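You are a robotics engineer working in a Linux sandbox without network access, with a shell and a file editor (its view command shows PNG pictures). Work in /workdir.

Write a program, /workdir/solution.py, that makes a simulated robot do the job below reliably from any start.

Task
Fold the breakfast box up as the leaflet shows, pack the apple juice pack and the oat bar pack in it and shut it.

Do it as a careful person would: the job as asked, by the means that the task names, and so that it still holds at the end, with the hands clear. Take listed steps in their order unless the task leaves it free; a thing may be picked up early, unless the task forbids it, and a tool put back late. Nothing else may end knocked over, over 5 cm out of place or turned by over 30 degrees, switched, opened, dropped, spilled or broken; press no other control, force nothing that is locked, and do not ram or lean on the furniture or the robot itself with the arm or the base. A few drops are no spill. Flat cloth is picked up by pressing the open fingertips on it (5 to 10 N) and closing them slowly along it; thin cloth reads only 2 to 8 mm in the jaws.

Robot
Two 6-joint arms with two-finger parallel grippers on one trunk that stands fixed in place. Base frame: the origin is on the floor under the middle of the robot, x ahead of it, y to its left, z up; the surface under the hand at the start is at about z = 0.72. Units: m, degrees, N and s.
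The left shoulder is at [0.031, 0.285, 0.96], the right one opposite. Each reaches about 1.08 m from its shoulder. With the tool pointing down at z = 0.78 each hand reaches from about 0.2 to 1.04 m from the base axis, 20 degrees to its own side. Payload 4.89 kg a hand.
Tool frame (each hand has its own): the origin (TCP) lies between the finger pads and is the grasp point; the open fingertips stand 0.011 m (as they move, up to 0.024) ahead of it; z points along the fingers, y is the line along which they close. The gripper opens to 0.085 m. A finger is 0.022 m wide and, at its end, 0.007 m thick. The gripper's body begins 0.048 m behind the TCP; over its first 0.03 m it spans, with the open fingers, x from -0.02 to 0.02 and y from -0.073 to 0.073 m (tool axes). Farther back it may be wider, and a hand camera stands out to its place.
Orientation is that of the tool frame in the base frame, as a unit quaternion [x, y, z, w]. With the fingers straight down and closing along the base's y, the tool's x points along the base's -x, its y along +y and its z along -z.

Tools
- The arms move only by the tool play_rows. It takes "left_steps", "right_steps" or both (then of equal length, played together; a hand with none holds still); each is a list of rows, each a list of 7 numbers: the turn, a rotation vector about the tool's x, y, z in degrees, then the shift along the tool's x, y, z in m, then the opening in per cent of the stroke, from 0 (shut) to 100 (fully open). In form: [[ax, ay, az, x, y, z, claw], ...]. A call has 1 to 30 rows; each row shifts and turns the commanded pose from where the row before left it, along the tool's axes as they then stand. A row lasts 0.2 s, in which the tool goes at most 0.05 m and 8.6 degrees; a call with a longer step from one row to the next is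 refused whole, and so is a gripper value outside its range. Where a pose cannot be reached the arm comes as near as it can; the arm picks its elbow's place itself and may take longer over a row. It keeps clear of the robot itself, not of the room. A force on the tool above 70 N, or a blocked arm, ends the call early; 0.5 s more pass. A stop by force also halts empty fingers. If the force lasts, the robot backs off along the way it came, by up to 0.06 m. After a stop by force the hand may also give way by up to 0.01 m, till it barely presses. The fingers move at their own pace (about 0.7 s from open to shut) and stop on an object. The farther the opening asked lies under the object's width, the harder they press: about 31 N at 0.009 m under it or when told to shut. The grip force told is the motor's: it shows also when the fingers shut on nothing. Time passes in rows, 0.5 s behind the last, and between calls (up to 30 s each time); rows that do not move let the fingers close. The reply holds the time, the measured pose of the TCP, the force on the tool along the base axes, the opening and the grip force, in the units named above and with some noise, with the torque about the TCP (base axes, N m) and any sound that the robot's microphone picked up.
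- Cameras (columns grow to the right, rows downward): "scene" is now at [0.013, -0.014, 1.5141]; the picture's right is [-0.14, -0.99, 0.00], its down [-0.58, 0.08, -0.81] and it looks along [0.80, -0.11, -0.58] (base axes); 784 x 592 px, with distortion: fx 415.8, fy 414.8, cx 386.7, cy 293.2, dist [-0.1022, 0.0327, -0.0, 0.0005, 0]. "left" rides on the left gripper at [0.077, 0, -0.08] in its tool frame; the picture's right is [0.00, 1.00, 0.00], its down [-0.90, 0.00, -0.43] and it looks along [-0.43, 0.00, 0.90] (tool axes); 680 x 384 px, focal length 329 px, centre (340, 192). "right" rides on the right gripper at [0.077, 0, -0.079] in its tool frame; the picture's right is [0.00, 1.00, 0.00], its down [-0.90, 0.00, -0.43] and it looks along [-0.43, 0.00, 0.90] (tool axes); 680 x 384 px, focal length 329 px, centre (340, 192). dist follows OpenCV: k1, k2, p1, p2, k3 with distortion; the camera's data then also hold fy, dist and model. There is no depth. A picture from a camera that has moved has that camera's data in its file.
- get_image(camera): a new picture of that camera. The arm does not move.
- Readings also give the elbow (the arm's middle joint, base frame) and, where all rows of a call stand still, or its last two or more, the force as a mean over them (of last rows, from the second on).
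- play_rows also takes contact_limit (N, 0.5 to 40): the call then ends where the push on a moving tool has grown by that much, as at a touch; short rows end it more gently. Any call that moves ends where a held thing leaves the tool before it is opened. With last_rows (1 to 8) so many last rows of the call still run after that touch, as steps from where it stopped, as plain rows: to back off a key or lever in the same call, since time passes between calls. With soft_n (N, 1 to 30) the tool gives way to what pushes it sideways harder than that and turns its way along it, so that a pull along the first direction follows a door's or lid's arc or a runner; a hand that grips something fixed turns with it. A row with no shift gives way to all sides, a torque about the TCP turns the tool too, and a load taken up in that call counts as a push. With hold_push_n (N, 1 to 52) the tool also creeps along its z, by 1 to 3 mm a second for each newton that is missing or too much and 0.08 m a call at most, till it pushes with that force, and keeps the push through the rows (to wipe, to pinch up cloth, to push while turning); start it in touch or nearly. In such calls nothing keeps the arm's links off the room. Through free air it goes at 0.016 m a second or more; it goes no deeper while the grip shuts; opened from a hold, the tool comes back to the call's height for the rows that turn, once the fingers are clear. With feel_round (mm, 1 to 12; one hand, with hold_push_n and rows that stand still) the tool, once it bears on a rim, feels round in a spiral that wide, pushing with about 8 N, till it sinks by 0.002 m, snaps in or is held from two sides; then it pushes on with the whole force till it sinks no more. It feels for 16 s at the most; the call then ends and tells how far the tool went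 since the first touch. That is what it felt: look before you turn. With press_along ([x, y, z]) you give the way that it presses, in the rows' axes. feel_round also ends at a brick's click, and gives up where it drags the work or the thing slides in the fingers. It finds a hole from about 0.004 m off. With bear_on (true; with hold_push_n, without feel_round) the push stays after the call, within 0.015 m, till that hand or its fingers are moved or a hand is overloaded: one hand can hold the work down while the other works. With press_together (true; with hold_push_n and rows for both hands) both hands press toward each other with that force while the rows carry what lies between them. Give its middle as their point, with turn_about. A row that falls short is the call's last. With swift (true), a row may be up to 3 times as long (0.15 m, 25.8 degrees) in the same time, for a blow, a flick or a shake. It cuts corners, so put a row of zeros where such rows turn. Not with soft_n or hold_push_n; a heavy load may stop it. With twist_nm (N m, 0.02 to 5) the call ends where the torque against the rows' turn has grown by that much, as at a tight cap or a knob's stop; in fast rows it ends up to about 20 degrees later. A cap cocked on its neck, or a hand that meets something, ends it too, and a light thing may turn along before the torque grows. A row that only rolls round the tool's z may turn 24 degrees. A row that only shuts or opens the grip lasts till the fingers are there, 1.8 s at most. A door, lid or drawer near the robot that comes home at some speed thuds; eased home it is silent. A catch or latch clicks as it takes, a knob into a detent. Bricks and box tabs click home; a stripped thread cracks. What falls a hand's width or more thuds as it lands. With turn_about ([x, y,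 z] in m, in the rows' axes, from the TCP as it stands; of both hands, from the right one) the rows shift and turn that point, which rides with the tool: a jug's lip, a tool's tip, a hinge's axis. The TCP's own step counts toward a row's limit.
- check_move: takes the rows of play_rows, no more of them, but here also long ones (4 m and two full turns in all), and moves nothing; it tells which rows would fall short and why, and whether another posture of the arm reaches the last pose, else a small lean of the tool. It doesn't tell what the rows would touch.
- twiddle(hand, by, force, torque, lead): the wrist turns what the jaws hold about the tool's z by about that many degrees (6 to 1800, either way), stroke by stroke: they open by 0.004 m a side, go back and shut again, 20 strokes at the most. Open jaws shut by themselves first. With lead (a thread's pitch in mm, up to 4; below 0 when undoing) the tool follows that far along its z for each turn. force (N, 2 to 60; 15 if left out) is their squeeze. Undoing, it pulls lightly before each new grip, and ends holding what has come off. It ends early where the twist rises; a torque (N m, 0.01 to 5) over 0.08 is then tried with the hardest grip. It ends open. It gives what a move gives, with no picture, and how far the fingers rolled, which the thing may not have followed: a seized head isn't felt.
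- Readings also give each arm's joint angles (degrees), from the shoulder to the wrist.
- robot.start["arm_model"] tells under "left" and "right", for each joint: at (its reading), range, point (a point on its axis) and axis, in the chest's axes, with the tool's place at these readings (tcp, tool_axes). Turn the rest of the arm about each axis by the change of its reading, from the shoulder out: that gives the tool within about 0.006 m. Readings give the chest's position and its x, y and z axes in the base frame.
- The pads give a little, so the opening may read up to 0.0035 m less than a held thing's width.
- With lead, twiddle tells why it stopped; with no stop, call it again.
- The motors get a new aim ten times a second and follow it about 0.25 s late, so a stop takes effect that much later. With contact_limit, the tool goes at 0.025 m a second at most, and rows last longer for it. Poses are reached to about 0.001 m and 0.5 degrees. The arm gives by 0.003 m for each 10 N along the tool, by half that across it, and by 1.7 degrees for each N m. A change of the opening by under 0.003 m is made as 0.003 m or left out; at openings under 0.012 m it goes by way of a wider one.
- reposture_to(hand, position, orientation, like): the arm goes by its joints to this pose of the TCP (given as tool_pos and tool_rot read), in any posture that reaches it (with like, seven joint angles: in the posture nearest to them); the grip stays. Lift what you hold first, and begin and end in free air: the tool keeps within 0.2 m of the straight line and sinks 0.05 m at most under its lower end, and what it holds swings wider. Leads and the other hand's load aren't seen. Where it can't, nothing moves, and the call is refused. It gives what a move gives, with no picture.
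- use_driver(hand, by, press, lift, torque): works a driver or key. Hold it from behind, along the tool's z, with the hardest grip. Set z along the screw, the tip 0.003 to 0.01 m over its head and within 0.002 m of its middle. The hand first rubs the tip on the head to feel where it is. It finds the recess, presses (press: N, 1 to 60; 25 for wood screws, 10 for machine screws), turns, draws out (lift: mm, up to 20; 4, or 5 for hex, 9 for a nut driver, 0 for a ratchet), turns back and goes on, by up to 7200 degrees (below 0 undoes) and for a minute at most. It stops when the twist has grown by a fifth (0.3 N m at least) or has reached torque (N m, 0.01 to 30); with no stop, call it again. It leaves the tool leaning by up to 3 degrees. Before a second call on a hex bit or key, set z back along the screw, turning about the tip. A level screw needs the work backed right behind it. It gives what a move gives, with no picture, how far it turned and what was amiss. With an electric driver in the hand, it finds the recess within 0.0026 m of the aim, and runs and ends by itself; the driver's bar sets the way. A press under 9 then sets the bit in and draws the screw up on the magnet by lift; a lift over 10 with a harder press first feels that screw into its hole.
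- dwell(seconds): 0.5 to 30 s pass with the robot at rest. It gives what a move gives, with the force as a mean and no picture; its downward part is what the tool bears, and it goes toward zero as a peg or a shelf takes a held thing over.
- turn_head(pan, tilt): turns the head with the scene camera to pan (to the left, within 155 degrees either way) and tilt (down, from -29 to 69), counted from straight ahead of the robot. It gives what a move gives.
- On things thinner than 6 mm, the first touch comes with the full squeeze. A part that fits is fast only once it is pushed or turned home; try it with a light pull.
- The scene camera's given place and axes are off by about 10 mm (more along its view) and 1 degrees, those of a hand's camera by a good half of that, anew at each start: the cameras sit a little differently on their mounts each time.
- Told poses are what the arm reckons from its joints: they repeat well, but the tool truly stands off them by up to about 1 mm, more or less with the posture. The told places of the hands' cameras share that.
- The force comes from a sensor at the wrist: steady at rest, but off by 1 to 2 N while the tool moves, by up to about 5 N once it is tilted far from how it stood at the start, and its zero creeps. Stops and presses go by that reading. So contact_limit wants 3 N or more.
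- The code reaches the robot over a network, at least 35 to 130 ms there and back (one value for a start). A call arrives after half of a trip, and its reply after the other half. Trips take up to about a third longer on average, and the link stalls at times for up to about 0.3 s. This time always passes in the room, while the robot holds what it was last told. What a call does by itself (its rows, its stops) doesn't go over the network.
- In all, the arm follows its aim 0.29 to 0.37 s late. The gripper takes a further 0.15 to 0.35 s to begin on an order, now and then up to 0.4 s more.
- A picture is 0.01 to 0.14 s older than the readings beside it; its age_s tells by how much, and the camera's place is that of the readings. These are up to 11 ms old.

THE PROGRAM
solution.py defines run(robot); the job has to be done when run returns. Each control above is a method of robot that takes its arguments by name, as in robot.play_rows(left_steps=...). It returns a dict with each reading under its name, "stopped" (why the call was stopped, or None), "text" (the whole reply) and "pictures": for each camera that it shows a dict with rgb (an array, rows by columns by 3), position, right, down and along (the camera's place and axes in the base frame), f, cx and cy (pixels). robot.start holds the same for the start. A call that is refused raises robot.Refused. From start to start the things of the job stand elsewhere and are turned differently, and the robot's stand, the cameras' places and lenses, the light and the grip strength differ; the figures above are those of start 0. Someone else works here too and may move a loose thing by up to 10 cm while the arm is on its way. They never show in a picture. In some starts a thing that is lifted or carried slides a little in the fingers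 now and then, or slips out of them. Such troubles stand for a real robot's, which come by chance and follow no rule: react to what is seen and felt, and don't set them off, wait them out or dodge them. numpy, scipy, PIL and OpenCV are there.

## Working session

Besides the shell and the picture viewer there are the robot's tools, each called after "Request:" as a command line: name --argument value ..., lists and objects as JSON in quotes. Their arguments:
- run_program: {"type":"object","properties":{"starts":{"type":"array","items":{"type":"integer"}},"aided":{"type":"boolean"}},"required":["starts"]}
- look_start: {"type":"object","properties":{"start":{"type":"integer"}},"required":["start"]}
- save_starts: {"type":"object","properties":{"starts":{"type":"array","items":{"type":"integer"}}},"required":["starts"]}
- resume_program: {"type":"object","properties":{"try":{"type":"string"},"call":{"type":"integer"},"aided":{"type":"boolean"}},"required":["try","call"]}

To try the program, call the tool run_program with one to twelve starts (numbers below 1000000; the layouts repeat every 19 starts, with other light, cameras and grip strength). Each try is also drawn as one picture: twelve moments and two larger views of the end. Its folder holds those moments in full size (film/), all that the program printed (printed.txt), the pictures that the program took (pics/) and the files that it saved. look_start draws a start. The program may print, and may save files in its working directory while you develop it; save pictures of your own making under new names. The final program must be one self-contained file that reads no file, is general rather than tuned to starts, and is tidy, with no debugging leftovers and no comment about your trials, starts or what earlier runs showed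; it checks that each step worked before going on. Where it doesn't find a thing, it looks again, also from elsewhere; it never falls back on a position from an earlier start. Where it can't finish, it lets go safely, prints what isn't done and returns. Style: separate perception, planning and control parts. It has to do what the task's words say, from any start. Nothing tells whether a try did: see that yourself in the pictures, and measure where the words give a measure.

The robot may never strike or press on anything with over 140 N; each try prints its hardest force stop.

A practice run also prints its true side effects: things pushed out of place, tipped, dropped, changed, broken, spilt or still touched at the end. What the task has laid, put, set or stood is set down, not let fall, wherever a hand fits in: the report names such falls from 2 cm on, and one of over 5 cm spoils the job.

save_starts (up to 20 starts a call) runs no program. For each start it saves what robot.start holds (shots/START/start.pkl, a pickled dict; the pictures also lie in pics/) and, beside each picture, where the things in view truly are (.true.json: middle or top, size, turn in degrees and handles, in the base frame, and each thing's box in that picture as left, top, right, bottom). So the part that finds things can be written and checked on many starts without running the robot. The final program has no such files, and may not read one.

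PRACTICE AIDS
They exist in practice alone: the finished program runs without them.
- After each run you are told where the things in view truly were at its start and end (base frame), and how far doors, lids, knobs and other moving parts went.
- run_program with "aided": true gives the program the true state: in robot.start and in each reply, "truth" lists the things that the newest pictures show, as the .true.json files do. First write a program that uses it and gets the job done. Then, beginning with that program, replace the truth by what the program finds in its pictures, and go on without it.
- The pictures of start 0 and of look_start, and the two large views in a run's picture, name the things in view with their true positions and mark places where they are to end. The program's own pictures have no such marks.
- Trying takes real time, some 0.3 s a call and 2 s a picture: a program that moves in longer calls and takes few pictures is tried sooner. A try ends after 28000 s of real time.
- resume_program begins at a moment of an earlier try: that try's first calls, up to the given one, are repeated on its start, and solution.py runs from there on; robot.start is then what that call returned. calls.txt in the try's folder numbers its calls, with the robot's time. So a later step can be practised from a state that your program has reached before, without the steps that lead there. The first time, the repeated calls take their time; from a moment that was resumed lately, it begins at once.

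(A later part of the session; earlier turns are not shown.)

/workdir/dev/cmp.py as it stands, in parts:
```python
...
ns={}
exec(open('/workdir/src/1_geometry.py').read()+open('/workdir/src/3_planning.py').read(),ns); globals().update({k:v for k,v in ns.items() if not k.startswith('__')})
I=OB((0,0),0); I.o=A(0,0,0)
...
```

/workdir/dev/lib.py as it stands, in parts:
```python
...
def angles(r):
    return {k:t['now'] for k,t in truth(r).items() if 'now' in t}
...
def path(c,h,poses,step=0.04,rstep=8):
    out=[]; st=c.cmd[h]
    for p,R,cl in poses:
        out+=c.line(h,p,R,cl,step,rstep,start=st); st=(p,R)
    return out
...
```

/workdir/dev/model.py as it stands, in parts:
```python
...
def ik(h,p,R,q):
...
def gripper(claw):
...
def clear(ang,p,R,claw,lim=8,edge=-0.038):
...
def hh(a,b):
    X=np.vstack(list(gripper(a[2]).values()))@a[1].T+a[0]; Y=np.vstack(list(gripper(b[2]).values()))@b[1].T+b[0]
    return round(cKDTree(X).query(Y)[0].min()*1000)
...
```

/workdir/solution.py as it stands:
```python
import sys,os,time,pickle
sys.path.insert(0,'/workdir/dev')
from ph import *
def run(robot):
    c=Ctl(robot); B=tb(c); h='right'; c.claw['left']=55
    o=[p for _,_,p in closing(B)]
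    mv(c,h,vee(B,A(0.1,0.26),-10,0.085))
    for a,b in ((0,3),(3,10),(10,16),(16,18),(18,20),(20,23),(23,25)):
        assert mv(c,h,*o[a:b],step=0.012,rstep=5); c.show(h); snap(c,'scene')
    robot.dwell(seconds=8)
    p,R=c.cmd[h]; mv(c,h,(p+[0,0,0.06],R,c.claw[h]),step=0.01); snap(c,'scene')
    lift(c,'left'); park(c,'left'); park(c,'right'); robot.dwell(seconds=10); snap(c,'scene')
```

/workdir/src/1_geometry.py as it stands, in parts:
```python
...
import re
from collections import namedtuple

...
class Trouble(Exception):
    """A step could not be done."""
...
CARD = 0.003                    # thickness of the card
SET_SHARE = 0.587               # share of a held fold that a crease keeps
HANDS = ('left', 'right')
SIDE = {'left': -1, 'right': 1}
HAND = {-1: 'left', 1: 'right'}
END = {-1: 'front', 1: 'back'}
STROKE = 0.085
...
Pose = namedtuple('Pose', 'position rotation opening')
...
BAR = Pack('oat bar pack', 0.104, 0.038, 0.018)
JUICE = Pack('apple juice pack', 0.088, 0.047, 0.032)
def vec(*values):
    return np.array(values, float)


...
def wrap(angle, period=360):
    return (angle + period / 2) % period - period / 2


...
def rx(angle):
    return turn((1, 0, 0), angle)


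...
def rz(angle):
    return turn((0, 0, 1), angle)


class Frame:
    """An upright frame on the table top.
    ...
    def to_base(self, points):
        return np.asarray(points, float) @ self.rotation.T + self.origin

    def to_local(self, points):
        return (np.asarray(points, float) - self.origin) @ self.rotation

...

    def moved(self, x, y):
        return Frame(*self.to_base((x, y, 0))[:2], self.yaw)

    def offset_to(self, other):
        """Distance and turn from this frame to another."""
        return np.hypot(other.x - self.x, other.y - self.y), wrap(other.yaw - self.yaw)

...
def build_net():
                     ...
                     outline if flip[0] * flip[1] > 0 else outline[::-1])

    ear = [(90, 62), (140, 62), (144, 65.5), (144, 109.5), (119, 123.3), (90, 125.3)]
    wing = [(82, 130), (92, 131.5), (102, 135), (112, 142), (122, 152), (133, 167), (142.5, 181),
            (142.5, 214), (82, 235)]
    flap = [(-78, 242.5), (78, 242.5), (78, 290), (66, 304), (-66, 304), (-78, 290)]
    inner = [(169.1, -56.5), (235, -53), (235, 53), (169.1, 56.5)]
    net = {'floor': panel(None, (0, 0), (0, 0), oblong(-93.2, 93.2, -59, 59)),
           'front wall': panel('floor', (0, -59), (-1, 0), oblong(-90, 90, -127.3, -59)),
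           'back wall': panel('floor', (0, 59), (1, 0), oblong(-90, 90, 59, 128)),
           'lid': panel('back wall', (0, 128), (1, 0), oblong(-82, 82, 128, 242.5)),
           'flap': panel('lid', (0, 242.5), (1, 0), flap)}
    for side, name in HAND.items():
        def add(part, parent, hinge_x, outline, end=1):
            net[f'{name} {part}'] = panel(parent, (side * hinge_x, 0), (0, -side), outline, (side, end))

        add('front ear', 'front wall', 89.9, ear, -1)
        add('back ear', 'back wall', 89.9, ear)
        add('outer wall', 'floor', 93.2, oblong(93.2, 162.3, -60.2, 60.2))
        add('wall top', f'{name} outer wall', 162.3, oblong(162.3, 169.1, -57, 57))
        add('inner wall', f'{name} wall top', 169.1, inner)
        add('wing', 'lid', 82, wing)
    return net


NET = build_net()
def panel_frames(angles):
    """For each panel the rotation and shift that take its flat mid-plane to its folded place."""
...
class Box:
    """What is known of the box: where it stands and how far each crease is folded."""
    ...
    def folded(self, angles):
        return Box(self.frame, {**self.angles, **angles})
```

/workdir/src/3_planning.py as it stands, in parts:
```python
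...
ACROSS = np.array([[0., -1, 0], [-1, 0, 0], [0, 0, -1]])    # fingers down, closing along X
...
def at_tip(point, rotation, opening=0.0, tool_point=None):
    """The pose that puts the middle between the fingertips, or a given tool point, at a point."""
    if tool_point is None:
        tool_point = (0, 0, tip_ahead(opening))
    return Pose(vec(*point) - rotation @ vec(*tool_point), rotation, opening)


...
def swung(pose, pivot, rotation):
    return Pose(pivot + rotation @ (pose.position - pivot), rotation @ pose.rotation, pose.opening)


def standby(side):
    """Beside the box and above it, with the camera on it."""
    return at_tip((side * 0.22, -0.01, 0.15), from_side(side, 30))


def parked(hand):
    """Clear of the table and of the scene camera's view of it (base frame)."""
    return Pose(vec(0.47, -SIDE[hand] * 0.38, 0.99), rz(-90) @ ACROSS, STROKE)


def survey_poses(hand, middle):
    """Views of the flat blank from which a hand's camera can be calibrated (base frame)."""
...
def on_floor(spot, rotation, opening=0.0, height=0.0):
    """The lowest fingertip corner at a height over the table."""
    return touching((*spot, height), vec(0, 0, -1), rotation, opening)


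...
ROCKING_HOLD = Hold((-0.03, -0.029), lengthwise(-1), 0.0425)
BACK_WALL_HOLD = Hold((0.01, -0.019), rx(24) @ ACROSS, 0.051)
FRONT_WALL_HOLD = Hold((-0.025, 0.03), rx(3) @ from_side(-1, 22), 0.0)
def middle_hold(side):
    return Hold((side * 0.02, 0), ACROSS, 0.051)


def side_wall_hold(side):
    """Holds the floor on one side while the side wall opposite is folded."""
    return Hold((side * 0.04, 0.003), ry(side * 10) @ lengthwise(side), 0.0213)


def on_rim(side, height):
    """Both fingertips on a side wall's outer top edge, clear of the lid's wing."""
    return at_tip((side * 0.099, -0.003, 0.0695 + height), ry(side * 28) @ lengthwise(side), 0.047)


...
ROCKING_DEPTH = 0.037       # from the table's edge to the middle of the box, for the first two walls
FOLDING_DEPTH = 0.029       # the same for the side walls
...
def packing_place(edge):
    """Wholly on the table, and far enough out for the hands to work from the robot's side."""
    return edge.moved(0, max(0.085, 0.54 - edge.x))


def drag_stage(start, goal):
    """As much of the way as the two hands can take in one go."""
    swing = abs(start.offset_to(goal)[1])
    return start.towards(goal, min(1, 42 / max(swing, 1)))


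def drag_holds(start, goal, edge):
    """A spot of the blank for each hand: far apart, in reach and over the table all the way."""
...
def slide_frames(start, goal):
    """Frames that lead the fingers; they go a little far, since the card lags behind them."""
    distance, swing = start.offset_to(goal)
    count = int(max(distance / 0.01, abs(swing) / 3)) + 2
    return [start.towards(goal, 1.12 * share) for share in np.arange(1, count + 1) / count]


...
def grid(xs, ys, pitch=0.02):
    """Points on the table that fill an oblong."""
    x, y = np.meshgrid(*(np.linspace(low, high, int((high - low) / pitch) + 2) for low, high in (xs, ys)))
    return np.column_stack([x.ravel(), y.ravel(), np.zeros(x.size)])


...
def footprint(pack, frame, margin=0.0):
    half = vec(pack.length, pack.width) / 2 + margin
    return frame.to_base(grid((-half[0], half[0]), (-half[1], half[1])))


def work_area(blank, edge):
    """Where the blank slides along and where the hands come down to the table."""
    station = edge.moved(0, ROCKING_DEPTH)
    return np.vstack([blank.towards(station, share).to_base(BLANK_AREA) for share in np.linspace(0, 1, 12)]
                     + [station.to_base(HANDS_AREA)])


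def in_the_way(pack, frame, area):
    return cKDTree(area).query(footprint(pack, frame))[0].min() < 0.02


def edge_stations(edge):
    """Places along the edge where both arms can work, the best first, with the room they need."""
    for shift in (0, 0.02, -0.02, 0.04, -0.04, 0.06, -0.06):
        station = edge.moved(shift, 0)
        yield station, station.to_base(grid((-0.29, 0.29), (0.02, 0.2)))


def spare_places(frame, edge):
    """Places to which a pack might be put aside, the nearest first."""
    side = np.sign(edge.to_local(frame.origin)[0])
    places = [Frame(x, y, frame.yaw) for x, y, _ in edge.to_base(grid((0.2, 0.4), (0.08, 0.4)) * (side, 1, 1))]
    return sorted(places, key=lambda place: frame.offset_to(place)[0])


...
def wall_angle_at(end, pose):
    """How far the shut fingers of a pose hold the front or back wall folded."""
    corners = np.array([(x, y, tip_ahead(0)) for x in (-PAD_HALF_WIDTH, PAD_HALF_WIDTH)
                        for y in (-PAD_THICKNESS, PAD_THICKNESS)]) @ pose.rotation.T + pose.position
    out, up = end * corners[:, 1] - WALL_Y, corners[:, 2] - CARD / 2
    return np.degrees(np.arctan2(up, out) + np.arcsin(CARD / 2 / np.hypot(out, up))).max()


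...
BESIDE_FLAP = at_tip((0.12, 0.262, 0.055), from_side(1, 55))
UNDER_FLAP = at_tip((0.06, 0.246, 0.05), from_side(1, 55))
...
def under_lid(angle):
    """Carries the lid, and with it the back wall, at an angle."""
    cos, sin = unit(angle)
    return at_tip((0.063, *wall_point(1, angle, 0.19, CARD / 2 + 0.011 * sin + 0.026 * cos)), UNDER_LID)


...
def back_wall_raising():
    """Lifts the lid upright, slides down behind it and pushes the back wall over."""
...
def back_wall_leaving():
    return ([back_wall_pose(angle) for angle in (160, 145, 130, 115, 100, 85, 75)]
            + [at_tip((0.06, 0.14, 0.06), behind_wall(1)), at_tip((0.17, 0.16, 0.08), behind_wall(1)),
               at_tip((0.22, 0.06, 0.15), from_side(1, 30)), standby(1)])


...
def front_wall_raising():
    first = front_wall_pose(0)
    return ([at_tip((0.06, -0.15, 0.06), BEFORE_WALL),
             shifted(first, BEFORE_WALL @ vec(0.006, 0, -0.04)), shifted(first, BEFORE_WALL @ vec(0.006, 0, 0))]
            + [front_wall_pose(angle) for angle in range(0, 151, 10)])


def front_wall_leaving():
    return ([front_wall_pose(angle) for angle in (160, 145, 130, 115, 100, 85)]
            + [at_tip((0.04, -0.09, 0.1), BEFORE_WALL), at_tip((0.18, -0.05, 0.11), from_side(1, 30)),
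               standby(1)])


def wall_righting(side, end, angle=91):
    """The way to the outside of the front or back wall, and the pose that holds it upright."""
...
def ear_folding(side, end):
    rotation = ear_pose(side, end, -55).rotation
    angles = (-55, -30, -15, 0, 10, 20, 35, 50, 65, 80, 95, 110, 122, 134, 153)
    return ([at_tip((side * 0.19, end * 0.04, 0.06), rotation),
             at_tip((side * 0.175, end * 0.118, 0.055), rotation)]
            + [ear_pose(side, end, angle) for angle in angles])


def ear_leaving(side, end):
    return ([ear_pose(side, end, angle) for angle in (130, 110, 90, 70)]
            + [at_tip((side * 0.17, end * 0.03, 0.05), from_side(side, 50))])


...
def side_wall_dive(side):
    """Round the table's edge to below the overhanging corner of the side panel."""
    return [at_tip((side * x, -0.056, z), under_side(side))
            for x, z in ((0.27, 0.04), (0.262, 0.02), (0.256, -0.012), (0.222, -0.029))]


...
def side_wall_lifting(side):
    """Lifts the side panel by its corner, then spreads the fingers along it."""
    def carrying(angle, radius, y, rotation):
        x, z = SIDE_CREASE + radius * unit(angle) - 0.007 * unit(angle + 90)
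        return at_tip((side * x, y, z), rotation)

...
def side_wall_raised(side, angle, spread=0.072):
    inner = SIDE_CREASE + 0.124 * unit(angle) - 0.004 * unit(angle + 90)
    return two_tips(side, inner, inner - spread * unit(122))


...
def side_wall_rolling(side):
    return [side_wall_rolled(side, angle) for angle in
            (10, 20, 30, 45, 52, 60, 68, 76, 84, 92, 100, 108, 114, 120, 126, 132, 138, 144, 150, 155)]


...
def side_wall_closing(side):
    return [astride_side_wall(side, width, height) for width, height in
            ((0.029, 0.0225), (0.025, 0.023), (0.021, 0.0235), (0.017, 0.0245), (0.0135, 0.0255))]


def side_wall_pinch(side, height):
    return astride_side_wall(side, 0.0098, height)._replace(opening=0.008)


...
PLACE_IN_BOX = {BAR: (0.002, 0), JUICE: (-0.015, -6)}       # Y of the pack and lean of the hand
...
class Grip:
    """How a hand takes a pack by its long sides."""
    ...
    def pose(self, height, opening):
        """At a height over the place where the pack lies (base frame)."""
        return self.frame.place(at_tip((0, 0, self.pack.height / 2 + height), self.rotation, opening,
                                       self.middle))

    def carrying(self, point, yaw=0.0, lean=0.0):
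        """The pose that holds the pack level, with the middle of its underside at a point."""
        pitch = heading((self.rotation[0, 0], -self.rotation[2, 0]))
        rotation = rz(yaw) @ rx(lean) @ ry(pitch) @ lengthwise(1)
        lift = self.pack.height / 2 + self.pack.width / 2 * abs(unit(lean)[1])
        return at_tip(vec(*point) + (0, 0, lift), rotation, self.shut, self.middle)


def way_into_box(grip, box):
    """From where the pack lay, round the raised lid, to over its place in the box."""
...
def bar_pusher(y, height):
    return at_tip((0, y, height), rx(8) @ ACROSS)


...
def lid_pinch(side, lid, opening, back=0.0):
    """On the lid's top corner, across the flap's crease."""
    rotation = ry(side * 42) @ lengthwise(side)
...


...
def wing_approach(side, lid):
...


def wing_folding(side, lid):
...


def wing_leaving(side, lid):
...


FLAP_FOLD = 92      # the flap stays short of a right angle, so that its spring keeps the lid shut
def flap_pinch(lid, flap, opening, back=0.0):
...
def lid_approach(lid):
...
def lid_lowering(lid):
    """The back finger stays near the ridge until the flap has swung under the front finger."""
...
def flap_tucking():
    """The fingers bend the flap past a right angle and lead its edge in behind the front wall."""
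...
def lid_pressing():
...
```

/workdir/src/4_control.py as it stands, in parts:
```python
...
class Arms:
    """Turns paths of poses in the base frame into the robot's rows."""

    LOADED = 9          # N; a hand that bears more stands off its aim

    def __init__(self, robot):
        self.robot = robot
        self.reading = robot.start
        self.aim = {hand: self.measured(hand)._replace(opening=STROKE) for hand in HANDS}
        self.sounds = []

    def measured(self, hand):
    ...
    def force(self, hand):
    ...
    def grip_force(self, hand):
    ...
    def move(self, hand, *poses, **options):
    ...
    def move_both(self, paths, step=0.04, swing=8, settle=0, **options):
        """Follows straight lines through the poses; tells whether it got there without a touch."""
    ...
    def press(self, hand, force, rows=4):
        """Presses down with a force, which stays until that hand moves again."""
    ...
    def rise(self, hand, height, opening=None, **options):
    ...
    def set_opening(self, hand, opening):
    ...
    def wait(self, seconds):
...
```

```bash
cd /workdir; python3 - <<'E'
p='src/1_geometry.py'; s=open(p).read()
s=s.replace('''    def moved(self, x, y):''','''    def take_in(self, pose):
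        return Pose(self.to_local(pose.position), self.rotation.T @ pose.rotation, pose.opening)

    def moved(self, x, y):''')
open(p,'w').write(s)
p='src/4_control.py'; s=open(p).read()
s=s.replace('LOADED = 9 ','LOADED = 6 ')
open(p,'w').write(s)
E
cat > src/5_job.py <<'E'


# ======================================================================================
# The job
# ======================================================================================

SET_TIME = 5            # a crease has to be held this long to take its set
LID_LEAN = -33          # the lid bends back over the hand that folds the back wall


class Job:
    """Does the steps in the leaflet's order and looks at the box after each."""

    def __init__(self, robot):
        self.arms = Arms(robot)
        self.eyes = Eyes(robot)
        self.box = None
        self.edge = None

    def steps(self):
        return [('finding the blank', self.survey),
                ('making room for the work', self.make_room),
                ('folding the back wall', self.fold_back_wall),
                ('folding the front wall', self.fold_front_wall),
                ('folding the ears in', self.fold_ears),
                ('folding the side walls', self.fold_side_walls),
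                ('packing the oat bar', self.pack_bar),
                ('packing the apple juice', self.pack_juice),
                ('folding the wings of the lid', self.fold_wings),
                ('shutting the lid', self.shut_lid)]

    # ---- Moving and looking in the box's frame

    def go(self, hand, *poses, **options):
        return self.go_both({hand: poses}, **options)

    def go_both(self, paths, **options):
        return self.arms.move_both({hand: [self.box.frame.place(pose) for pose in poses]
                                    for hand, poses in paths.items()}, **options)

    def look(self, folds=None):
        """Finds the box anew, given the folds just made; tells whether it stood where expected."""
        expected = self.box.folded(folds or {})
        self.box = self.eyes.locate(expected)
        distance, swing = expected.frame.offset_to(self.box.frame)
        return distance < 0.006 and abs(swing) < 3

    def reach(self, paths):
        """Takes hands to poses near the box, and anew if the box has been moved meanwhile."""
        for _ in range(3):
            self.go_both(paths)
            if self.look():
                return
            paths = {hand: poses[-1:] for hand, poses in paths.items()}
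        raise Trouble('the box does not stay in place')

    def park(self):
        for hand in HANDS:
            self.arms.rise(hand, max(0, parked(hand).position[2] - self.arms.aim[hand].position[2]))
        self.arms.move_both({hand: [parked(hand)] for hand in HANDS})

    def confirm(self, crease, low, high=180):
        if not low <= self.box.angles[crease] <= high:
            raise Trouble(f'the {crease} stands at {self.box.angles[crease]:.0f} degrees')

    # ---- Holding and sliding the box

    def hold_down(self, hand, hold, force=25):
        self.go(hand, on_floor(*hold, 0.012))
        self.go(hand, on_floor(*hold, 0.0015), step=0.004)
        self.bear_on(hand, force)

    def bear_on(self, hand, force):
        self.arms.press(hand, force)
        if self.arms.force(hand) < force / 2:
            raise Trouble('the hand finds no hold on the box')

    def let_go(self, hand, height=0.03):
        opening = self.arms.aim[hand].opening
        self.arms.rise(hand, height, opening + 0.005 if opening else 0.0)

    def slide(self, holds, goal):
        """Presses fingertips on the card and takes it along over the table."""
        self.go_both({hand: [on_floor(*hold, 0.015)] for hand, hold in holds.items()})
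        self.go_both({hand: [on_floor(*hold)] for hand, hold in holds.items()}, step=0.004)
        frames = slide_frames(self.box.frame, goal)
        self.arms.move_both({hand: [frame.place(on_floor(*hold)) for frame in frames]
                             for hand, hold in holds.items()})
        self.arms.move_both({hand: [frames[-1].place(on_floor(*hold, 0.04))] for hand, hold in holds.items()})
        self.box = Box(goal, self.box.angles)
        self.look()

    def stands_at(self, goal, tolerance, swing_tolerance):
        distance, swing = self.box.frame.offset_to(goal)
        return distance < tolerance and abs(swing) < swing_tolerance

    def drag_blank(self, goal):
        for _ in range(9):
            if self.stands_at(goal, 0.003, 1):
                return
            stage = drag_stage(self.box.frame, goal)
            holds = drag_holds(self.box.frame, stage, self.edge)
            self.go_both({hand: [on_floor(*hold, 0.05)] for hand, hold in holds.items()})
            if self.look():
                self.slide(holds, stage)
        raise Trouble("the blank does not come to the table's edge")

    def shove(self, hand, goal, tolerance=0.004):
        """Slides the box by its floor, with a hand that is over it."""
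        for _ in range(5):
            if self.stands_at(goal, tolerance, 2.5):
                return
            self.slide({hand: middle_hold(SIDE[hand])}, goal)
        raise Trouble('the box does not slide to its place')

    def change_holder(self, hand, hold):
        """The hand takes over the holding of the box at the table's edge."""
        side = SIDE[hand]
        other = HAND[-side]
        self.let_go(other, 0.1)
        self.go(other, standby(-side))
        self.reach({hand: [standby(side), on_floor(*middle_hold(side), 0.1)]})
        self.shove(hand, self.edge.moved(0, FOLDING_DEPTH))
        self.go(hand, on_floor(*hold, 0.05))
        self.hold_down(hand, hold)
        self.look()

    # ---- Getting ready

    def survey(self):
        """Finds the blank, calibrates the cameras on it and chooses where to work."""
        self.park()
        self.box = self.eyes.find_blank()
        for poses in zip(*(survey_poses(hand, self.box.frame.origin) for hand in HANDS)):
            self.arms.move_both({hand: [pose] for hand, pose in zip(HANDS, poses)})
            self.box = self.eyes.locate(self.box, calibrate=True)
        self.park()
        self.edge = min(edge_stations(self.eyes.find_edge()), key=lambda place: self.eyes.clutter(place[1]))[0]

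    def make_room(self):
        """Puts a pack aside if it lies where the blank or the hands have to go."""
        area = work_area(self.box.frame, self.edge)
        for pack in (BAR, JUICE):
            frame = self.find_pack(pack)
            if in_the_way(pack, frame, area):
                self.put_aside(pack, frame, area)

    # ---- Front and back wall

    def fold_back_wall(self):
        for _ in range(3):
            self.drag_blank(self.edge.moved(0, ROCKING_DEPTH))
            if self.get_under_lid():
                break
        else:
            raise Trouble('no finger gets under the lid')
        self.let_go('left')
        self.go('left', on_floor(*BACK_WALL_HOLD, 0.025))
        self.hold_down('left', BACK_WALL_HOLD)
        self.look()
        self.go('right', *back_wall_raising(), step=0.03)
        self.overfold(1, back_wall_pose, 162, 163.5)
        self.go('right', *back_wall_leaving())
        self.look({'back wall': 90, 'lid': LID_LEAN, 'left back ear': -20, 'right back ear': -38})
        self.confirm('back wall', 75)

    def get_under_lid(self):
        """Rocks the blank on the table's edge, so that its far end rises, and puts a finger under it."""
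        self.go_both({'left': [on_floor(*ROCKING_HOLD, 0.04)],
                      'right': [at_tip((0.13, 0.1, 0.12), ACROSS), BESIDE_FLAP]})
        if not self.look():
            return False
        self.hold_down('left', ROCKING_HOLD, 12)
        self.rock(22, 12)
        self.go('right', UNDER_FLAP)
        self.rock(-22, 25)
        self.go('right', under_lid(25), under_lid(38))
        self.look({'back wall': 33, 'lid': 7})
        if self.box.angles['back wall'] > 15:
            return True
        self.let_go('left', 0.06)
        self.look({'back wall': 0, 'lid': 0})
        return False

    def rock(self, angle, force):
        start = self.edge.take_in(self.arms.aim['left'])
        poses = [self.edge.place(swung(start, np.zeros(3), rx(angle * step / 6))) for step in range(1, 7)]
        self.arms.move('left', *poses, hold_push_n=force, bear_on=True)

    def overfold(self, end, pose_at, angle, goal):
        """Bends a wall on until the hand, which gives under the load, truly holds it at an angle."""
        for _ in range(6):
            self.go('right', pose_at(angle), step=0.004, settle=1)
            reached = wall_angle_at(end, self.box.frame.take_in(self.arms.measured('right')))
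            if reached > goal - 1 or self.arms.force('right') > 40:
                break
            angle += min(goal - reached, 6)
        self.arms.wait(SET_TIME)

    def fold_front_wall(self):
        self.let_go('left')
        self.go('left', on_floor(*FRONT_WALL_HOLD, 0.035))
        self.hold_down('left', FRONT_WALL_HOLD)
        self.look()
        self.go('right', *front_wall_raising(), step=0.03)
        self.overfold(-1, front_wall_pose, 160, 158)
        self.go('right', *front_wall_leaving())
        self.look({'front wall': 90})
        self.confirm('front wall', 75)

    # ---- Ears and side walls

    def fold_ears(self):
        self.let_go('left')
        self.go('left', on_floor(*middle_hold(-1), 0.04))
        self.shove('left', self.edge.moved(0, FOLDING_DEPTH))
        self.hold_down('left', middle_hold(-1))
        self.look()
        self.fold_ear_pair('right')
        self.change_holder('right', middle_hold(1))
        self.fold_ear_pair('left')

    def fold_ear_pair(self, hand):
        side = SIDE[hand]
        for end in (-1, 1):
            self.go(hand, *ear_folding(side, end), step=0.03)
            self.arms.wait(SET_TIME)
            self.go(hand, *ear_leaving(side, end))
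        self.go(hand, standby(side))
        ears = [f'{hand} {name} ear' for name in END.values()]
        self.look(dict.fromkeys(ears, 88))
        for ear in ears:
            self.confirm(ear, 60)

    def fold_side_walls(self):
        self.let_go('right')
        self.go('right', on_floor(*side_wall_hold(1), 0.03))
        self.hold_down('right', side_wall_hold(1))
        self.fold_side_wall('left')
        self.change_holder('left', side_wall_hold(-1))
        self.fold_side_wall('right')
        self.let_go('left')
        self.go('left', on_floor(*middle_hold(-1), 0.04))
        self.shove('left', packing_place(self.edge), 0.012)
        self.park()

    def fold_side_wall(self, hand):
        side = SIDE[hand]
        for end in (1, -1):
            way, upright = wall_righting(side, end)
            self.go(hand, *way)
            self.go(hand, upright, step=0.004, settle=1)
            self.go(hand, way[-1], step=0.006)
            self.go(hand, *way[::-1])
        dive = side_wall_dive(side)
        self.go(hand, dive[0])
        self.look()
        self.go(hand, dive[1])
        if not self.go(hand, *dive[2:], step=0.005, contact_limit=10):
            raise Trouble('no finger gets under the side wall')
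        self.go(hand, *side_wall_lifting(side), step=0.02, settle=2)
        self.go(hand, *(side_wall_raised(side, angle) for angle in (70, 80, 90)), step=0.015)
        self.go(hand, *side_wall_rolling(side), step=0.01, swing=5)
        self.go(hand, *side_wall_closing(side), step=0.002, settle=2)
        self.press_tabs_home(hand)
        self.go(hand, standby(side))
        self.look({f'{hand} {part}': 90 for part in ('outer wall', 'wall top', 'inner wall')})
        self.confirm(f'{hand} outer wall', 75)

    def press_tabs_home(self, hand):
        """Pinches the double wall and pushes it down until its tabs click into the floor."""
        side = SIDE[hand]
        self.go(hand, side_wall_pinch(side, 0.0255), settle=2)
        self.arms.sounds.clear()
        for height in (-0.002, -0.006, -0.01):
            self.go(hand, side_wall_pinch(side, height), step=0.003)
            if 'click' in ' '.join(self.arms.sounds) or self.arms.force(hand) > 48:
                break
        self.go(hand, side_wall_pinch(side, 0.012), step=0.005)
        self.arms.set_opening(hand, 0.0255)
        self.arms.rise(hand, 0.1)

    # ---- Packs

    def find_pack(self, pack):
        frame = self.eyes.find_pack(pack)
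        if frame is None:
            raise Trouble(f'the {pack.name} is not to be seen')
        return frame

    def holds_pack(self, hand):
        return self.arms.grip_force(hand) > 1.2

    def pick_up(self, pack):
        frame = self.find_pack(pack)
        hand = 'left' if frame.y > self.edge.y else 'right'
        wide = min(pack.width + 0.026, STROKE)
        for _ in range(5):
            self.arms.move(hand, Grip(hand, pack, frame).pose(0.16, wide), Grip(hand, pack, frame).pose(0.07, wide))
            seen = self.eyes.find_pack(pack, hand) or frame
            moved, frame = frame.offset_to(seen)[0] > 0.015, seen
            if moved:
                continue
            grip = Grip(hand, pack, frame)
            self.arms.move(hand, grip.pose(0.03, wide))
            self.arms.move(hand, grip.pose(0, wide), step=0.01)
            self.arms.set_opening(hand, grip.shut)
            self.arms.move(hand, grip.pose(0.05, grip.shut), step=0.02)
            if self.holds_pack(hand):
                return grip
        raise Trouble(f'the {pack.name} cannot be picked up')

    def set_down(self, grip, frame, point, yaw=0.0, lean=0.0):
        """Lowers the pack to a point of a frame and draws the fingers out."""
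        def over(height):
            return frame.place(grip.carrying(vec(*point) + (0, 0, height), yaw, lean))

        self.arms.move(grip.hand, over(0.01), step=0.03)
        self.arms.move(grip.hand, over(0.0005), step=0.003, settle=1)
        self.arms.set_opening(grip.hand, grip.pack.width + 0.005)
        self.arms.rise(grip.hand, 0.02, step=0.01)

    def put_aside(self, pack, frame, area):
        for place in spare_places(frame, self.edge):
            if not in_the_way(pack, place, area) and self.eyes.clutter(footprint(pack, place, 0.05)) == 0:
                break
        else:
            raise Trouble(f'there is no free place for the {pack.name}')
        grip = self.pick_up(pack)
        place = Frame(place.x, place.y, grip.frame.yaw)
        self.arms.move(grip.hand, place.place(grip.carrying((0, 0, 0.04))), step=0.03)
        self.set_down(grip, place, (0, 0, 0))
        self.park()

    def put_in_box(self, pack):
        y, lean = PLACE_IN_BOX[pack]
        for _ in range(3):
            grip = self.pick_up(pack)
            self.look()
            self.reach({grip.hand: way_into_box(grip, self.box)})
            if self.holds_pack(grip.hand):
                yaw = 90 - SIDE[grip.hand] * 90
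                self.go(grip.hand, grip.carrying((0, y, 0.075), yaw, lean))
                self.set_down(grip, self.box.frame, (0, y, CARD), yaw, lean)
                self.go(grip.hand, grip.carrying((0, -0.015, 0.095), yaw, lean)._replace(opening=pack.width + 0.005),
                        step=0.02)
                return grip.hand
            self.park()
        raise Trouble(f'the {pack.name} keeps slipping out of the fingers')

    def pack_bar(self):
        """The bar goes to the back wall, which leaves room for the fingers that bring the juice."""
        hand = self.put_in_box(BAR)
        self.go(hand, bar_pusher(-0.033, 0.09), bar_pusher(-0.033, 0.009), step=0.03)
        self.go(hand, bar_pusher(0.01, 0.009), step=0.005)
        self.go(hand, bar_pusher(-0.005, 0.012), bar_pusher(-0.02, 0.11))
        self.park()

    def pack_juice(self):
        self.put_in_box(JUICE)
        self.park()

    # ---- Lid

    def fold_wings(self):
        self.look()
        for hand in ('right', 'left'):
            side = SIDE[hand]
            other, lid = HAND[-side], self.lid_lean()
            self.reach({other: [lid_pinch(-side, lid, 0.038, 0.12), lid_pinch(-side, lid, 0.038, 0.05)],
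                        hand: wing_approach(side, lid)})
            self.go(other, lid_pinch(-side, lid, 0.038), step=0.015)
            self.arms.set_opening(other, 0.0)
            self.go(hand, *wing_folding(side, lid), step=0.03)
            self.arms.wait(SET_TIME)
            self.go(hand, *wing_leaving(side, lid))
            self.arms.set_opening(other, 0.038)
            self.go(other, lid_pinch(-side, lid, 0.038, 0.12))
            self.look({f'{hand} wing': 91})
            self.confirm(f'{hand} wing', 75)

    def lid_lean(self):
        return self.box.angles['back wall'] + self.box.angles['lid'] - 90

    def shut_lid(self):
        lid = self.lid_lean()
        self.reach({'left': [on_rim(-1, 0.1), on_rim(-1, 0.03)],
                    'right': [flap_pinch(lid, 0, 0.038, 0.09), flap_pinch(lid, 0, 0.038, 0.06)]})
        self.go('left', on_rim(-1, 0.015))
        self.go('left', on_rim(-1, 0.002), step=0.004)
        self.bear_on('left', 15)
        self.look()
        self.fold_flap(lid)
        self.go('right', *lid_approach(lid), step=0.03)
        self.go('right', *lid_lowering(lid), step=0.012, swing=5)
        self.go('right', *flap_tucking(), step=0.012, swing=5)
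        self.go('right', *lid_pressing(), step=0.012, swing=5)
        self.arms.wait(8)
        self.arms.rise('right', 0.06, step=0.01)
        self.let_go('left')
        self.park()
        self.arms.wait(3)
        self.look({'lid': 90, 'flap': 90})
        self.confirm('lid', 80)

    def fold_flap(self, lid):
        rest = SET_SHARE * FLAP_FOLD
        self.go('right', flap_pinch(lid, 0, 0.038), step=0.02)
        self.arms.set_opening('right', 0.0)
        self.go('right', *(flap_pinch(lid, angle, 0.0) for angle in np.linspace(0, FLAP_FOLD, 14)[1:]))
        self.arms.wait(SET_TIME)
        self.go('right', *(flap_pinch(lid, angle, 0.0) for angle in np.linspace(FLAP_FOLD, rest, 7)[1:]))
        self.arms.set_opening('right', 0.038)
        self.go('right', flap_pinch(lid, rest, 0.038, 0.06))
        self.look({'flap': rest})
        self.confirm('flap', 35)

    def withdraw(self):
        """Lets go of whatever is held and takes the hands up and away."""
        for hand in HANDS:
            self.let_go(hand)
        self.park()


def run(robot):
    job = Job(robot)
    steps = job.steps()
    for number, (name, step) in enumerate(steps):
        try:
            step()
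        except (Trouble, robot.Refused) as trouble:
            print(f'Gave up while {name}: {trouble}.')
            print('Not done:', ', '.join(name for name, _ in steps[number:]) + '.')
            with suppress(Trouble, robot.Refused):
                job.withdraw()
            return
    print('The box is folded, packed and shut.')
E
sed -i 's/^from collections import namedtuple/from collections import namedtuple\nfrom contextlib import suppress/' src/1_geometry.py
cat > dev/oracle.py <<'E'


# ---------------- DEV ONLY: truth-based eyes and logging
import json, sys
def _name(n): return n.replace('breakfast box ','').replace('lid wing','wing').replace('tuck flap','flap')
LOOKS=[]
def true_box(T,prior):
    b=T.get('breakfast box')
    if b is None: return prior
    ang=dict(prior.angles) if prior else {}
    ang.update({k:t['now'] for k,t in T.items() if k in NET and 'now' in t})
    fr=Frame(*b['centre'][:2],b['yaw'])
    F=panel_frames(ang); L=[np.zeros(3)]; W=[vec(*b['centre'])]
    for k,t in T.items():
        if k in NET and 'pivot' in t and NET[k].parent and ('wall' in k):
            R,s=F[NET[k].parent]; L.append(R@NET[k].pivot+s); W.append(vec(*t['pivot']))
    L=np.array(L)[:,:2]; W=np.array(W)[:,:2]
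    if len(L)>3:
        l=L-L.mean(0); w=W-W.mean(0); yaw=np.degrees(np.arctan2((l[:,0]*w[:,1]-l[:,1]*w[:,0]).sum(),(l*w).sum()))
        if abs(wrap(yaw-b['yaw']))<1.0:
            o=W.mean(0)-rz(yaw)[:2,:2]@L.mean(0); fr=Frame(*o,yaw)
    return Box(fr,ang)
def short(box): return f'{box.frame.x:.4f} {box.frame.y:.4f} {box.frame.yaw:.1f} '+' '.join(''.join(w[0] for w in k.split())+f'={v:.0f}' for k,v in sorted(box.angles.items()) if abs(v)>0.5)
class OracleEyes:
    def __init__(s,robot):
        s.robot=robot; robot.turn_head(pan=0,tilt=55); s.known={}; s.T={}
        for t in s.things(robot.start): s.known[_name(t['name'])]=t
    def things(s,r): return r['truth'] if isinstance(r['truth'],list) else r['truth']['things']
    def snap(s,cams,kind,**kw):
        T={}; rec=dict(kind=kind,cams=list(cams),caller=[sys._getframe(i).f_code.co_name for i in (2,3,4)],**kw)
        for c in cams:
            r=s.robot.get_image(camera=c); T.update({_name(t['name']):t for t in s.things(r)})
        s.known.update(T); s.T=T; rec['truth']=T; rec['t']=r['t']
        rec['hands']={h:[r[h+'_tool_pos'],r[h+'_tool_rot'],r[h+'_width']] for h in HANDS}
        LOOKS.append(rec); json.dump(LOOKS,open('looks.json','w')); return T
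    def find_blank(s): return true_box(s.snap(['scene'],'blank'),None)
    def locate(s,box,calibrate=False):
        T=s.snap(['scene','left','right'],'locate',calibrate=calibrate,prior=[box.frame.x,box.frame.y,box.frame.yaw,box.angles])
        b=true_box(T,box); print(f"{LOOKS[-1]['t']:.0f}",LOOKS[-1]['caller'][1],short(b),file=LOG,flush=True); return b
    def find_edge(s):
        s.snap(['scene'],'edge'); K=s.known
        return Frame(K['green hopper']['centre'][0]-0.19 if 'green hopper' in K else K['hopper lid']['centre'][0]-0.085,0,-90)
    def clutter(s,points):
        n=0
        for k,t in s.known.items():
            if k not in NET and 'breakfast' not in k and 'size' in t and 'centre' in t and 'pack' not in k:
                q=Frame(*t['centre'][:2],t['yaw']).to_local(points); n+=((abs(q[:,0])<t['size'][0]/2)&(abs(q[:,1])<t['size'][1]/2)).sum()
        return n
    def find_pack(s,pack,hand=None):
        T=s.snap([hand or 'scene'],'pack',pack=pack.name); t=T.get(pack.name)
        return t and Frame(*t['centre'][:2],t['yaw'])
Eyes=OracleEyes
E
cat > dev/logging_tail.py <<'E'

LOG=open('log.txt','w')
_play0=Arms._play
def _play1(self,paths,options):
    try: return _play0(self,paths,options)
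    finally:
        r=self.reading; f=sys._getframe(1); names=[]
        while f and len(names)<2:
            if f.f_code.co_name not in ('move_both','move','go','go_both','rise','set_opening','press'): names.append(f'{f.f_code.co_name}:{f.f_lineno}')
            f=f.f_back
        print(f"   {r['t']:.1f}",'<'.join(names),*(f"{h[0]} n={len(p)} e={((vec(*r[h+'_tool_pos'])-p[-1].position)*1000).round(1)} F={r[h+'_wrist_force']} w={r[h+'_width']*1000:.1f} g={r[h+'_gripper_force']}" for h,p in paths.items()),r.get('heard') or '',(r['stopped'] or '')[:150],*[l[:300] for l in r['text'].split('\n') if 'short' in l],file=LOG,flush=True)
Arms._play=_play1
E
cat > dev/build.sh <<'E'
#!/bin/bash
# build.sh oracle|logged|final
cd /workdir
case $1 in
 oracle) cat src/1_geometry.py src/3_planning.py src/4_control.py src/5_job.py dev/oracle.py dev/logging_tail.py $2 > solution.py;;
 logged) cat src/[1-5]_*.py dev/spy.py dev/logging_tail.py $2 > solution.py;;
 final) cat src/[1-5]_*.py > solution.py;;
esac
python3 -m py_compile solution.py
E
chmod +x dev/build.sh; dev/build.sh oracle; python3 - <<'E'
import json
n=set()
import glob
for f in glob.glob('/workdir/shots/*/pics/*.true.json'):
    for t in json.load(open(f))['things']: n.add(t['name'])
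print(sorted(n))
E
```

```text
['apple juice pack', 'breakfast box', 'breakfast box back wall', 'breakfast box front wall', 'breakfast box inside', 'breakfast box left back ear', 'breakfast box left front ear', 'breakfast box left inner wall', 'breakfast box left lid wing', 'breakfast box left outer wall', 'breakfast box left wall top', 'breakfast box lid', 'breakfast box right back ear', 'breakfast box right front ear', 'breakfast box right inner wall', 'breakfast box right lid wing', 'breakfast box right outer wall', 'breakfast box right wall top', 'breakfast box tuck flap', 'chute', 'green hopper', 'hopper lid', 'oat bar pack', 'paddle wheel']
```

```bash
cd /workdir; cat > dev/dry.py <<'E'
import sys,json,glob,pickle; sys.path.insert(0,'/workdir/dev')
import model as M, numpy as np
src=''.join(open(f'/workdir/src/{n}.py').read() for n in ('1_geometry','3_planning','4_control','5_job'))
exec(compile(src,'sol','exec'))
class Fake:
    class Refused(Exception): pass
    def __init__(s,n):
        s.start=pickle.load(open(f'/workdir/shots/{n}/start.pkl','rb')); s.r={k:v for k,v in s.start.items() if k!='pictures'}
        s.T={}
        for f in glob.glob(f'/workdir/shots/{n}/pics/*.true.json'): s.T.update({t['name']:t for t in json.load(open(f))['things']})
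        s.q={h:s.start[h+'_joint angles'] for h in HANDS}; s.t=0; s.bad={}; s.lim={h:[np.array(s.q[h])]*2 for h in HANDS}; s.trace=[]
    def pose(s,h): return vec(*s.r[h+'_tool_pos']),Rotation.from_quat(s.r[h+'_tool_rot']).as_matrix(),s.r[h+'_width']/.00085
    def where(s):
        f=sys._getframe(2)
        while f.f_code.co_name in ('_play','move_both','move','go','go_both','rise','set_opening','press','reach','let_go','<listcomp>'): f=f.f_back
        return f'{f.f_code.co_name}:{f.f_lineno}'
    def play_rows(s,**k):
        s.r=dict(s.r); w=s.where(); n=len(k.get('left_steps') or k['right_steps']); assert n<=30
        for i in range(n):
            for h in HANDS:
                if h+'_steps' in k:
                    row=k[h+'_steps'][i]; p,R,_=s.pose(h); assert np.linalg.norm(row[:3])<8.6 and np.linalg.norm(row[3:6])<.05
                    p=p+R@row[3:6]; R=R@Rotation.from_rotvec(row[:3],degrees=True).as_matrix()
                    s.r[h+'_tool_pos']=p; s.r[h+'_tool_rot']=Rotation.from_matrix(R).as_quat(); s.r[h+'_width']=row[6]*.00085
                    s.r[h+'_wrist_force']=[0,0,k.get('hold_push_n',0)]; s.r[h+'_gripper_force']=4
                    if FULL and (i%2==0 or i==n-1):
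                        s.q[h],e=M.ik(h,p,R,s.q[h]); s.lim[h]=[np.minimum(s.lim[h][0],s.q[h]),np.maximum(s.lim[h][1],s.q[h])]
                        if e>1e-3: s.bad[(w,h)]=(round(e,4),s.q[h].round())
            s.trace.append((w,s.pose('left'),s.pose('right'),JOB.box))
        s.t+=n*.2+.7; s.r.update(stopped=None,text='',heard='click'); return s.r
    def dwell(s,seconds): s.t+=seconds; return s.r
class Eyes:
    def __init__(s,r): s.r=r; s.T=r.T
    def find_blank(s): t=s.T['breakfast box']; return Box(Frame(*t['centre'][:2],t['yaw']))
    def locate(s,box,calibrate=False): return box
    def find_edge(s):
        K=s.T; return Frame(K['green hopper']['centre'][0]-0.19 if 'green hopper' in K else K['hopper lid']['centre'][0]-0.085 if 'hopper lid' in K else EDGE[N],0,-90)
    def clutter(s,p): return 0
    def find_pack(s,pack,hand=None): t=s.T[pack.name]; return Frame(*t['centre'][:2],t['yaw'])
EDGE={12:.45,18:.40}
_sd=Job.set_down
def sd(s,grip,frame,point,*a):
    _sd(s,grip,frame,point,*a)
    if point[2]==0: print('   aside',grip.pack.name,s.eyes.T[grip.pack.name]['centre'],'->',round(frame.x,3),round(frame.y,3)); s.eyes.T[grip.pack.name].update(centre=[frame.x,frame.y])
Job.set_down=sd
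_i=Job.__init__
def init(s,r):
    global JOB; JOB=s; _i(s,r)
Job.__init__=init
FULL=len(sys.argv)>2
for N in eval(sys.argv[1]):
    r=Fake(N); print('layout',N); run(r); print('   t',round(r.t))
    for k,v in r.bad.items(): print('   reach',k,v)
    if FULL and sys.argv[2]=='2':
        print(r.lim); hh={}
        for w,L,R,b in r.trace[::2]:
            if np.linalg.norm(L[0]-R[0])<0.3: hh[w]=min(hh.get(w,999),M.hh(L,R))
        print({k:v for k,v in hh.items() if v<25})
E
time python3 dev/dry.py "range(19)"; time python3 dev/dry.py "[17]" 2
```

```text
layout 0
   aside apple juice pack [0.702, 0.247, 0.736] -> 0.768 0.273
The box is folded, packed and shut.
   t 476
layout 1
   aside oat bar pack [0.883, -0.34, 0.729] -> 0.894 -0.345
   aside apple juice pack [0.794, 0.243, 0.736] -> 0.818 0.273
The box is folded, packed and shut.
   t 511
layout 2
   aside oat bar pack [0.853, -0.128, 0.729] -> 0.85 -0.218
The box is folded, packed and shut.
   t 472
layout 3
   aside oat bar pack [0.782, -0.174, 0.729] -> 0.787 -0.255
   aside apple juice pack [0.742, 0.36, 0.736] -> 0.749 0.364
The box is folded, packed and shut.
   t 491
layout 4
   aside oat bar pack [0.648, -0.206, 0.729] -> 0.655 -0.327
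   aside apple juice pack [0.729, 0.4, 0.736] -> 0.674 0.4
The box is folded, packed and shut.
   t 489
layout 5
The box is folded, packed and shut.
   t 450
layout 6
The box is folded, packed and shut.
   t 452
layout 7
   aside apple juice pack [0.888, 0.182, 0.736] -> 0.9 0.2
The box is folded, packed and shut.
   t 475
layout 8
   aside apple juice pack [0.915, 0.263, 0.736] -> 0.9 0.309
The box is folded, packed and shut.
   t 473
layout 9
   aside apple juice pack [0.801, 0.162, 0.736] -> 0.881 0.2
The box is folded, packed and shut.
   t 473
layout 10
   aside oat bar pack [0.674, -0.266, 0.729] -> 0.668 -0.345
The box is folded, packed and shut.
   t 469
layout 11
   aside oat bar pack [0.642, -0.334, 0.729] -> 0.662 -0.345
   aside apple juice pack [0.656, 0.258, 0.736] -> 0.699 0.291
The box is folded, packed and shut.
   t 493
layout 12
   aside oat bar pack [0.686, -0.304, 0.729] -> 0.699 -0.327
   aside apple juice pack [0.744, 0.159, 0.736] -> 0.85 0.2
The box is folded, packed and shut.
   t 495
layout 13
The box is folded, packed and shut.
   t 452
layout 14
The box is folded, packed and shut.
   t 453
layout 15
The box is folded, packed and shut.
   t 449
layout 16
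   aside apple juice pack [0.812, 0.211, 0.736] -> 0.818 0.273
The box is folded, packed and shut.
   t 477
layout 17
   aside oat bar pack [0.837, -0.156, 0.729] -> 0.831 -0.218
   aside apple juice pack [0.688, 0.334, 0.736] -> 0.699 0.345
The box is folded, packed and shut.
   t 492
layout 18
   aside apple juice pack [0.752, 0.25, 0.736] -> 0.762 0.255
The box is folded, packed and shut.
   t 470
layout 17
   aside oat bar pack [0.837, -0.156, 0.729] -> 0.831 -0.218
   aside apple juice pack [0.688, 0.334, 0.736] -> 0.699 0.345
The box is folded, packed and shut.
   t 492
{'left': [array([ -35.6339,  -10.0442,    0.    ,   62.6313,   68.3389,   27.8288, -104.3579]), array([ 40.1876,  46.3964,   0.    , 154.5575, 186.4963, 105.2177,  37.657 ])], 'right': [array([-35.6257, -10.4474,   0.    ,  49.974 ,  67.7248,  27.822 , -92.2172]), array([ 50.004 ,  59.2287,   0.    , 154.5582, 222.1949, 110.3616,  47.5289])]}
{'fold_back_wall:945': 24, 'overfold:977': 19, 'fold_back_wall:947': 21, 'fold_side_wall:1047': 14, 'fold_side_wall:1048': 18}
real	0m9.049s
user	0m8.922s
sys	0m0.132s

real	0m18.067s
user	0m18.168s
sys	0m0.092s
```

```bash
cd /workdir; cat > dev/env.py <<'E'
import sys; sys.argv=['x','[5]']; exec(open('/workdir/dev/dry.py').read())
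import matplotlib; matplotlib.use('Agg'); import matplotlib.pyplot as plt
H=np.full((100,160),1.0); E=JOB.edge
for w,L,R,b in r.trace:
    if any(k in w for k in ('pick_up','slide','drag','survey','park','put_in','set_down')): continue
    for p,Q,c in (L,R):
        if p[2]>0.85: continue
        P=E.to_local(np.vstack(list(M.gripper(c).values()))@Q.T+p); P=P[P[:,2]<0.12]
        i=((P[:,1]+0.05)/0.005).astype(int); j=((P[:,0]+0.4)/0.005).astype(int); m=(i>=0)&(i<100)&(j>=0)&(j<160)
        np.minimum.at(H,(i[m],j[m]),P[m,2])
plt.figure(figsize=(16,10)); plt.contourf(np.arange(160)*5-400,np.arange(100)*5-50,H*1000,[-50,26,40,70,103],colors=['k','r','orange','y'])
for N in range(19):
    f=Fake(N); e=Eyes(f); ed=e.find_edge()
    for pk,c in ((BAR,'b'),(JUICE,'g')):
        fr=e.find_pack(pk); q=ed.to_local(fr.to_base([(a*pk.length/2,b*pk.width/2,0) for a,b in ((1,1),(1,-1),(-1,-1),(-1,1),(1,1))]))*1000
        plt.plot(q[:,0],q[:,1],c); plt.text(*q[:4,:2].mean(0),str(N),color=c)
plt.axis('equal'); plt.grid(); plt.tight_layout(); plt.savefig('/workdir/tmp/a.png',dpi=80)
E
python3 dev/env.py
```

```text
layout 5
The box is folded, packed and shut.
   t 450Traceback (most recent call last):
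  File "/workdir/dev/env.py", line 2, in <module>
    import matplotlib; matplotlib.use('Agg'); import matplotlib.pyplot as plt
    ^^^^^^^^^^^^^^^^^
ModuleNotFoundError: No module named 'matplotlib'
```

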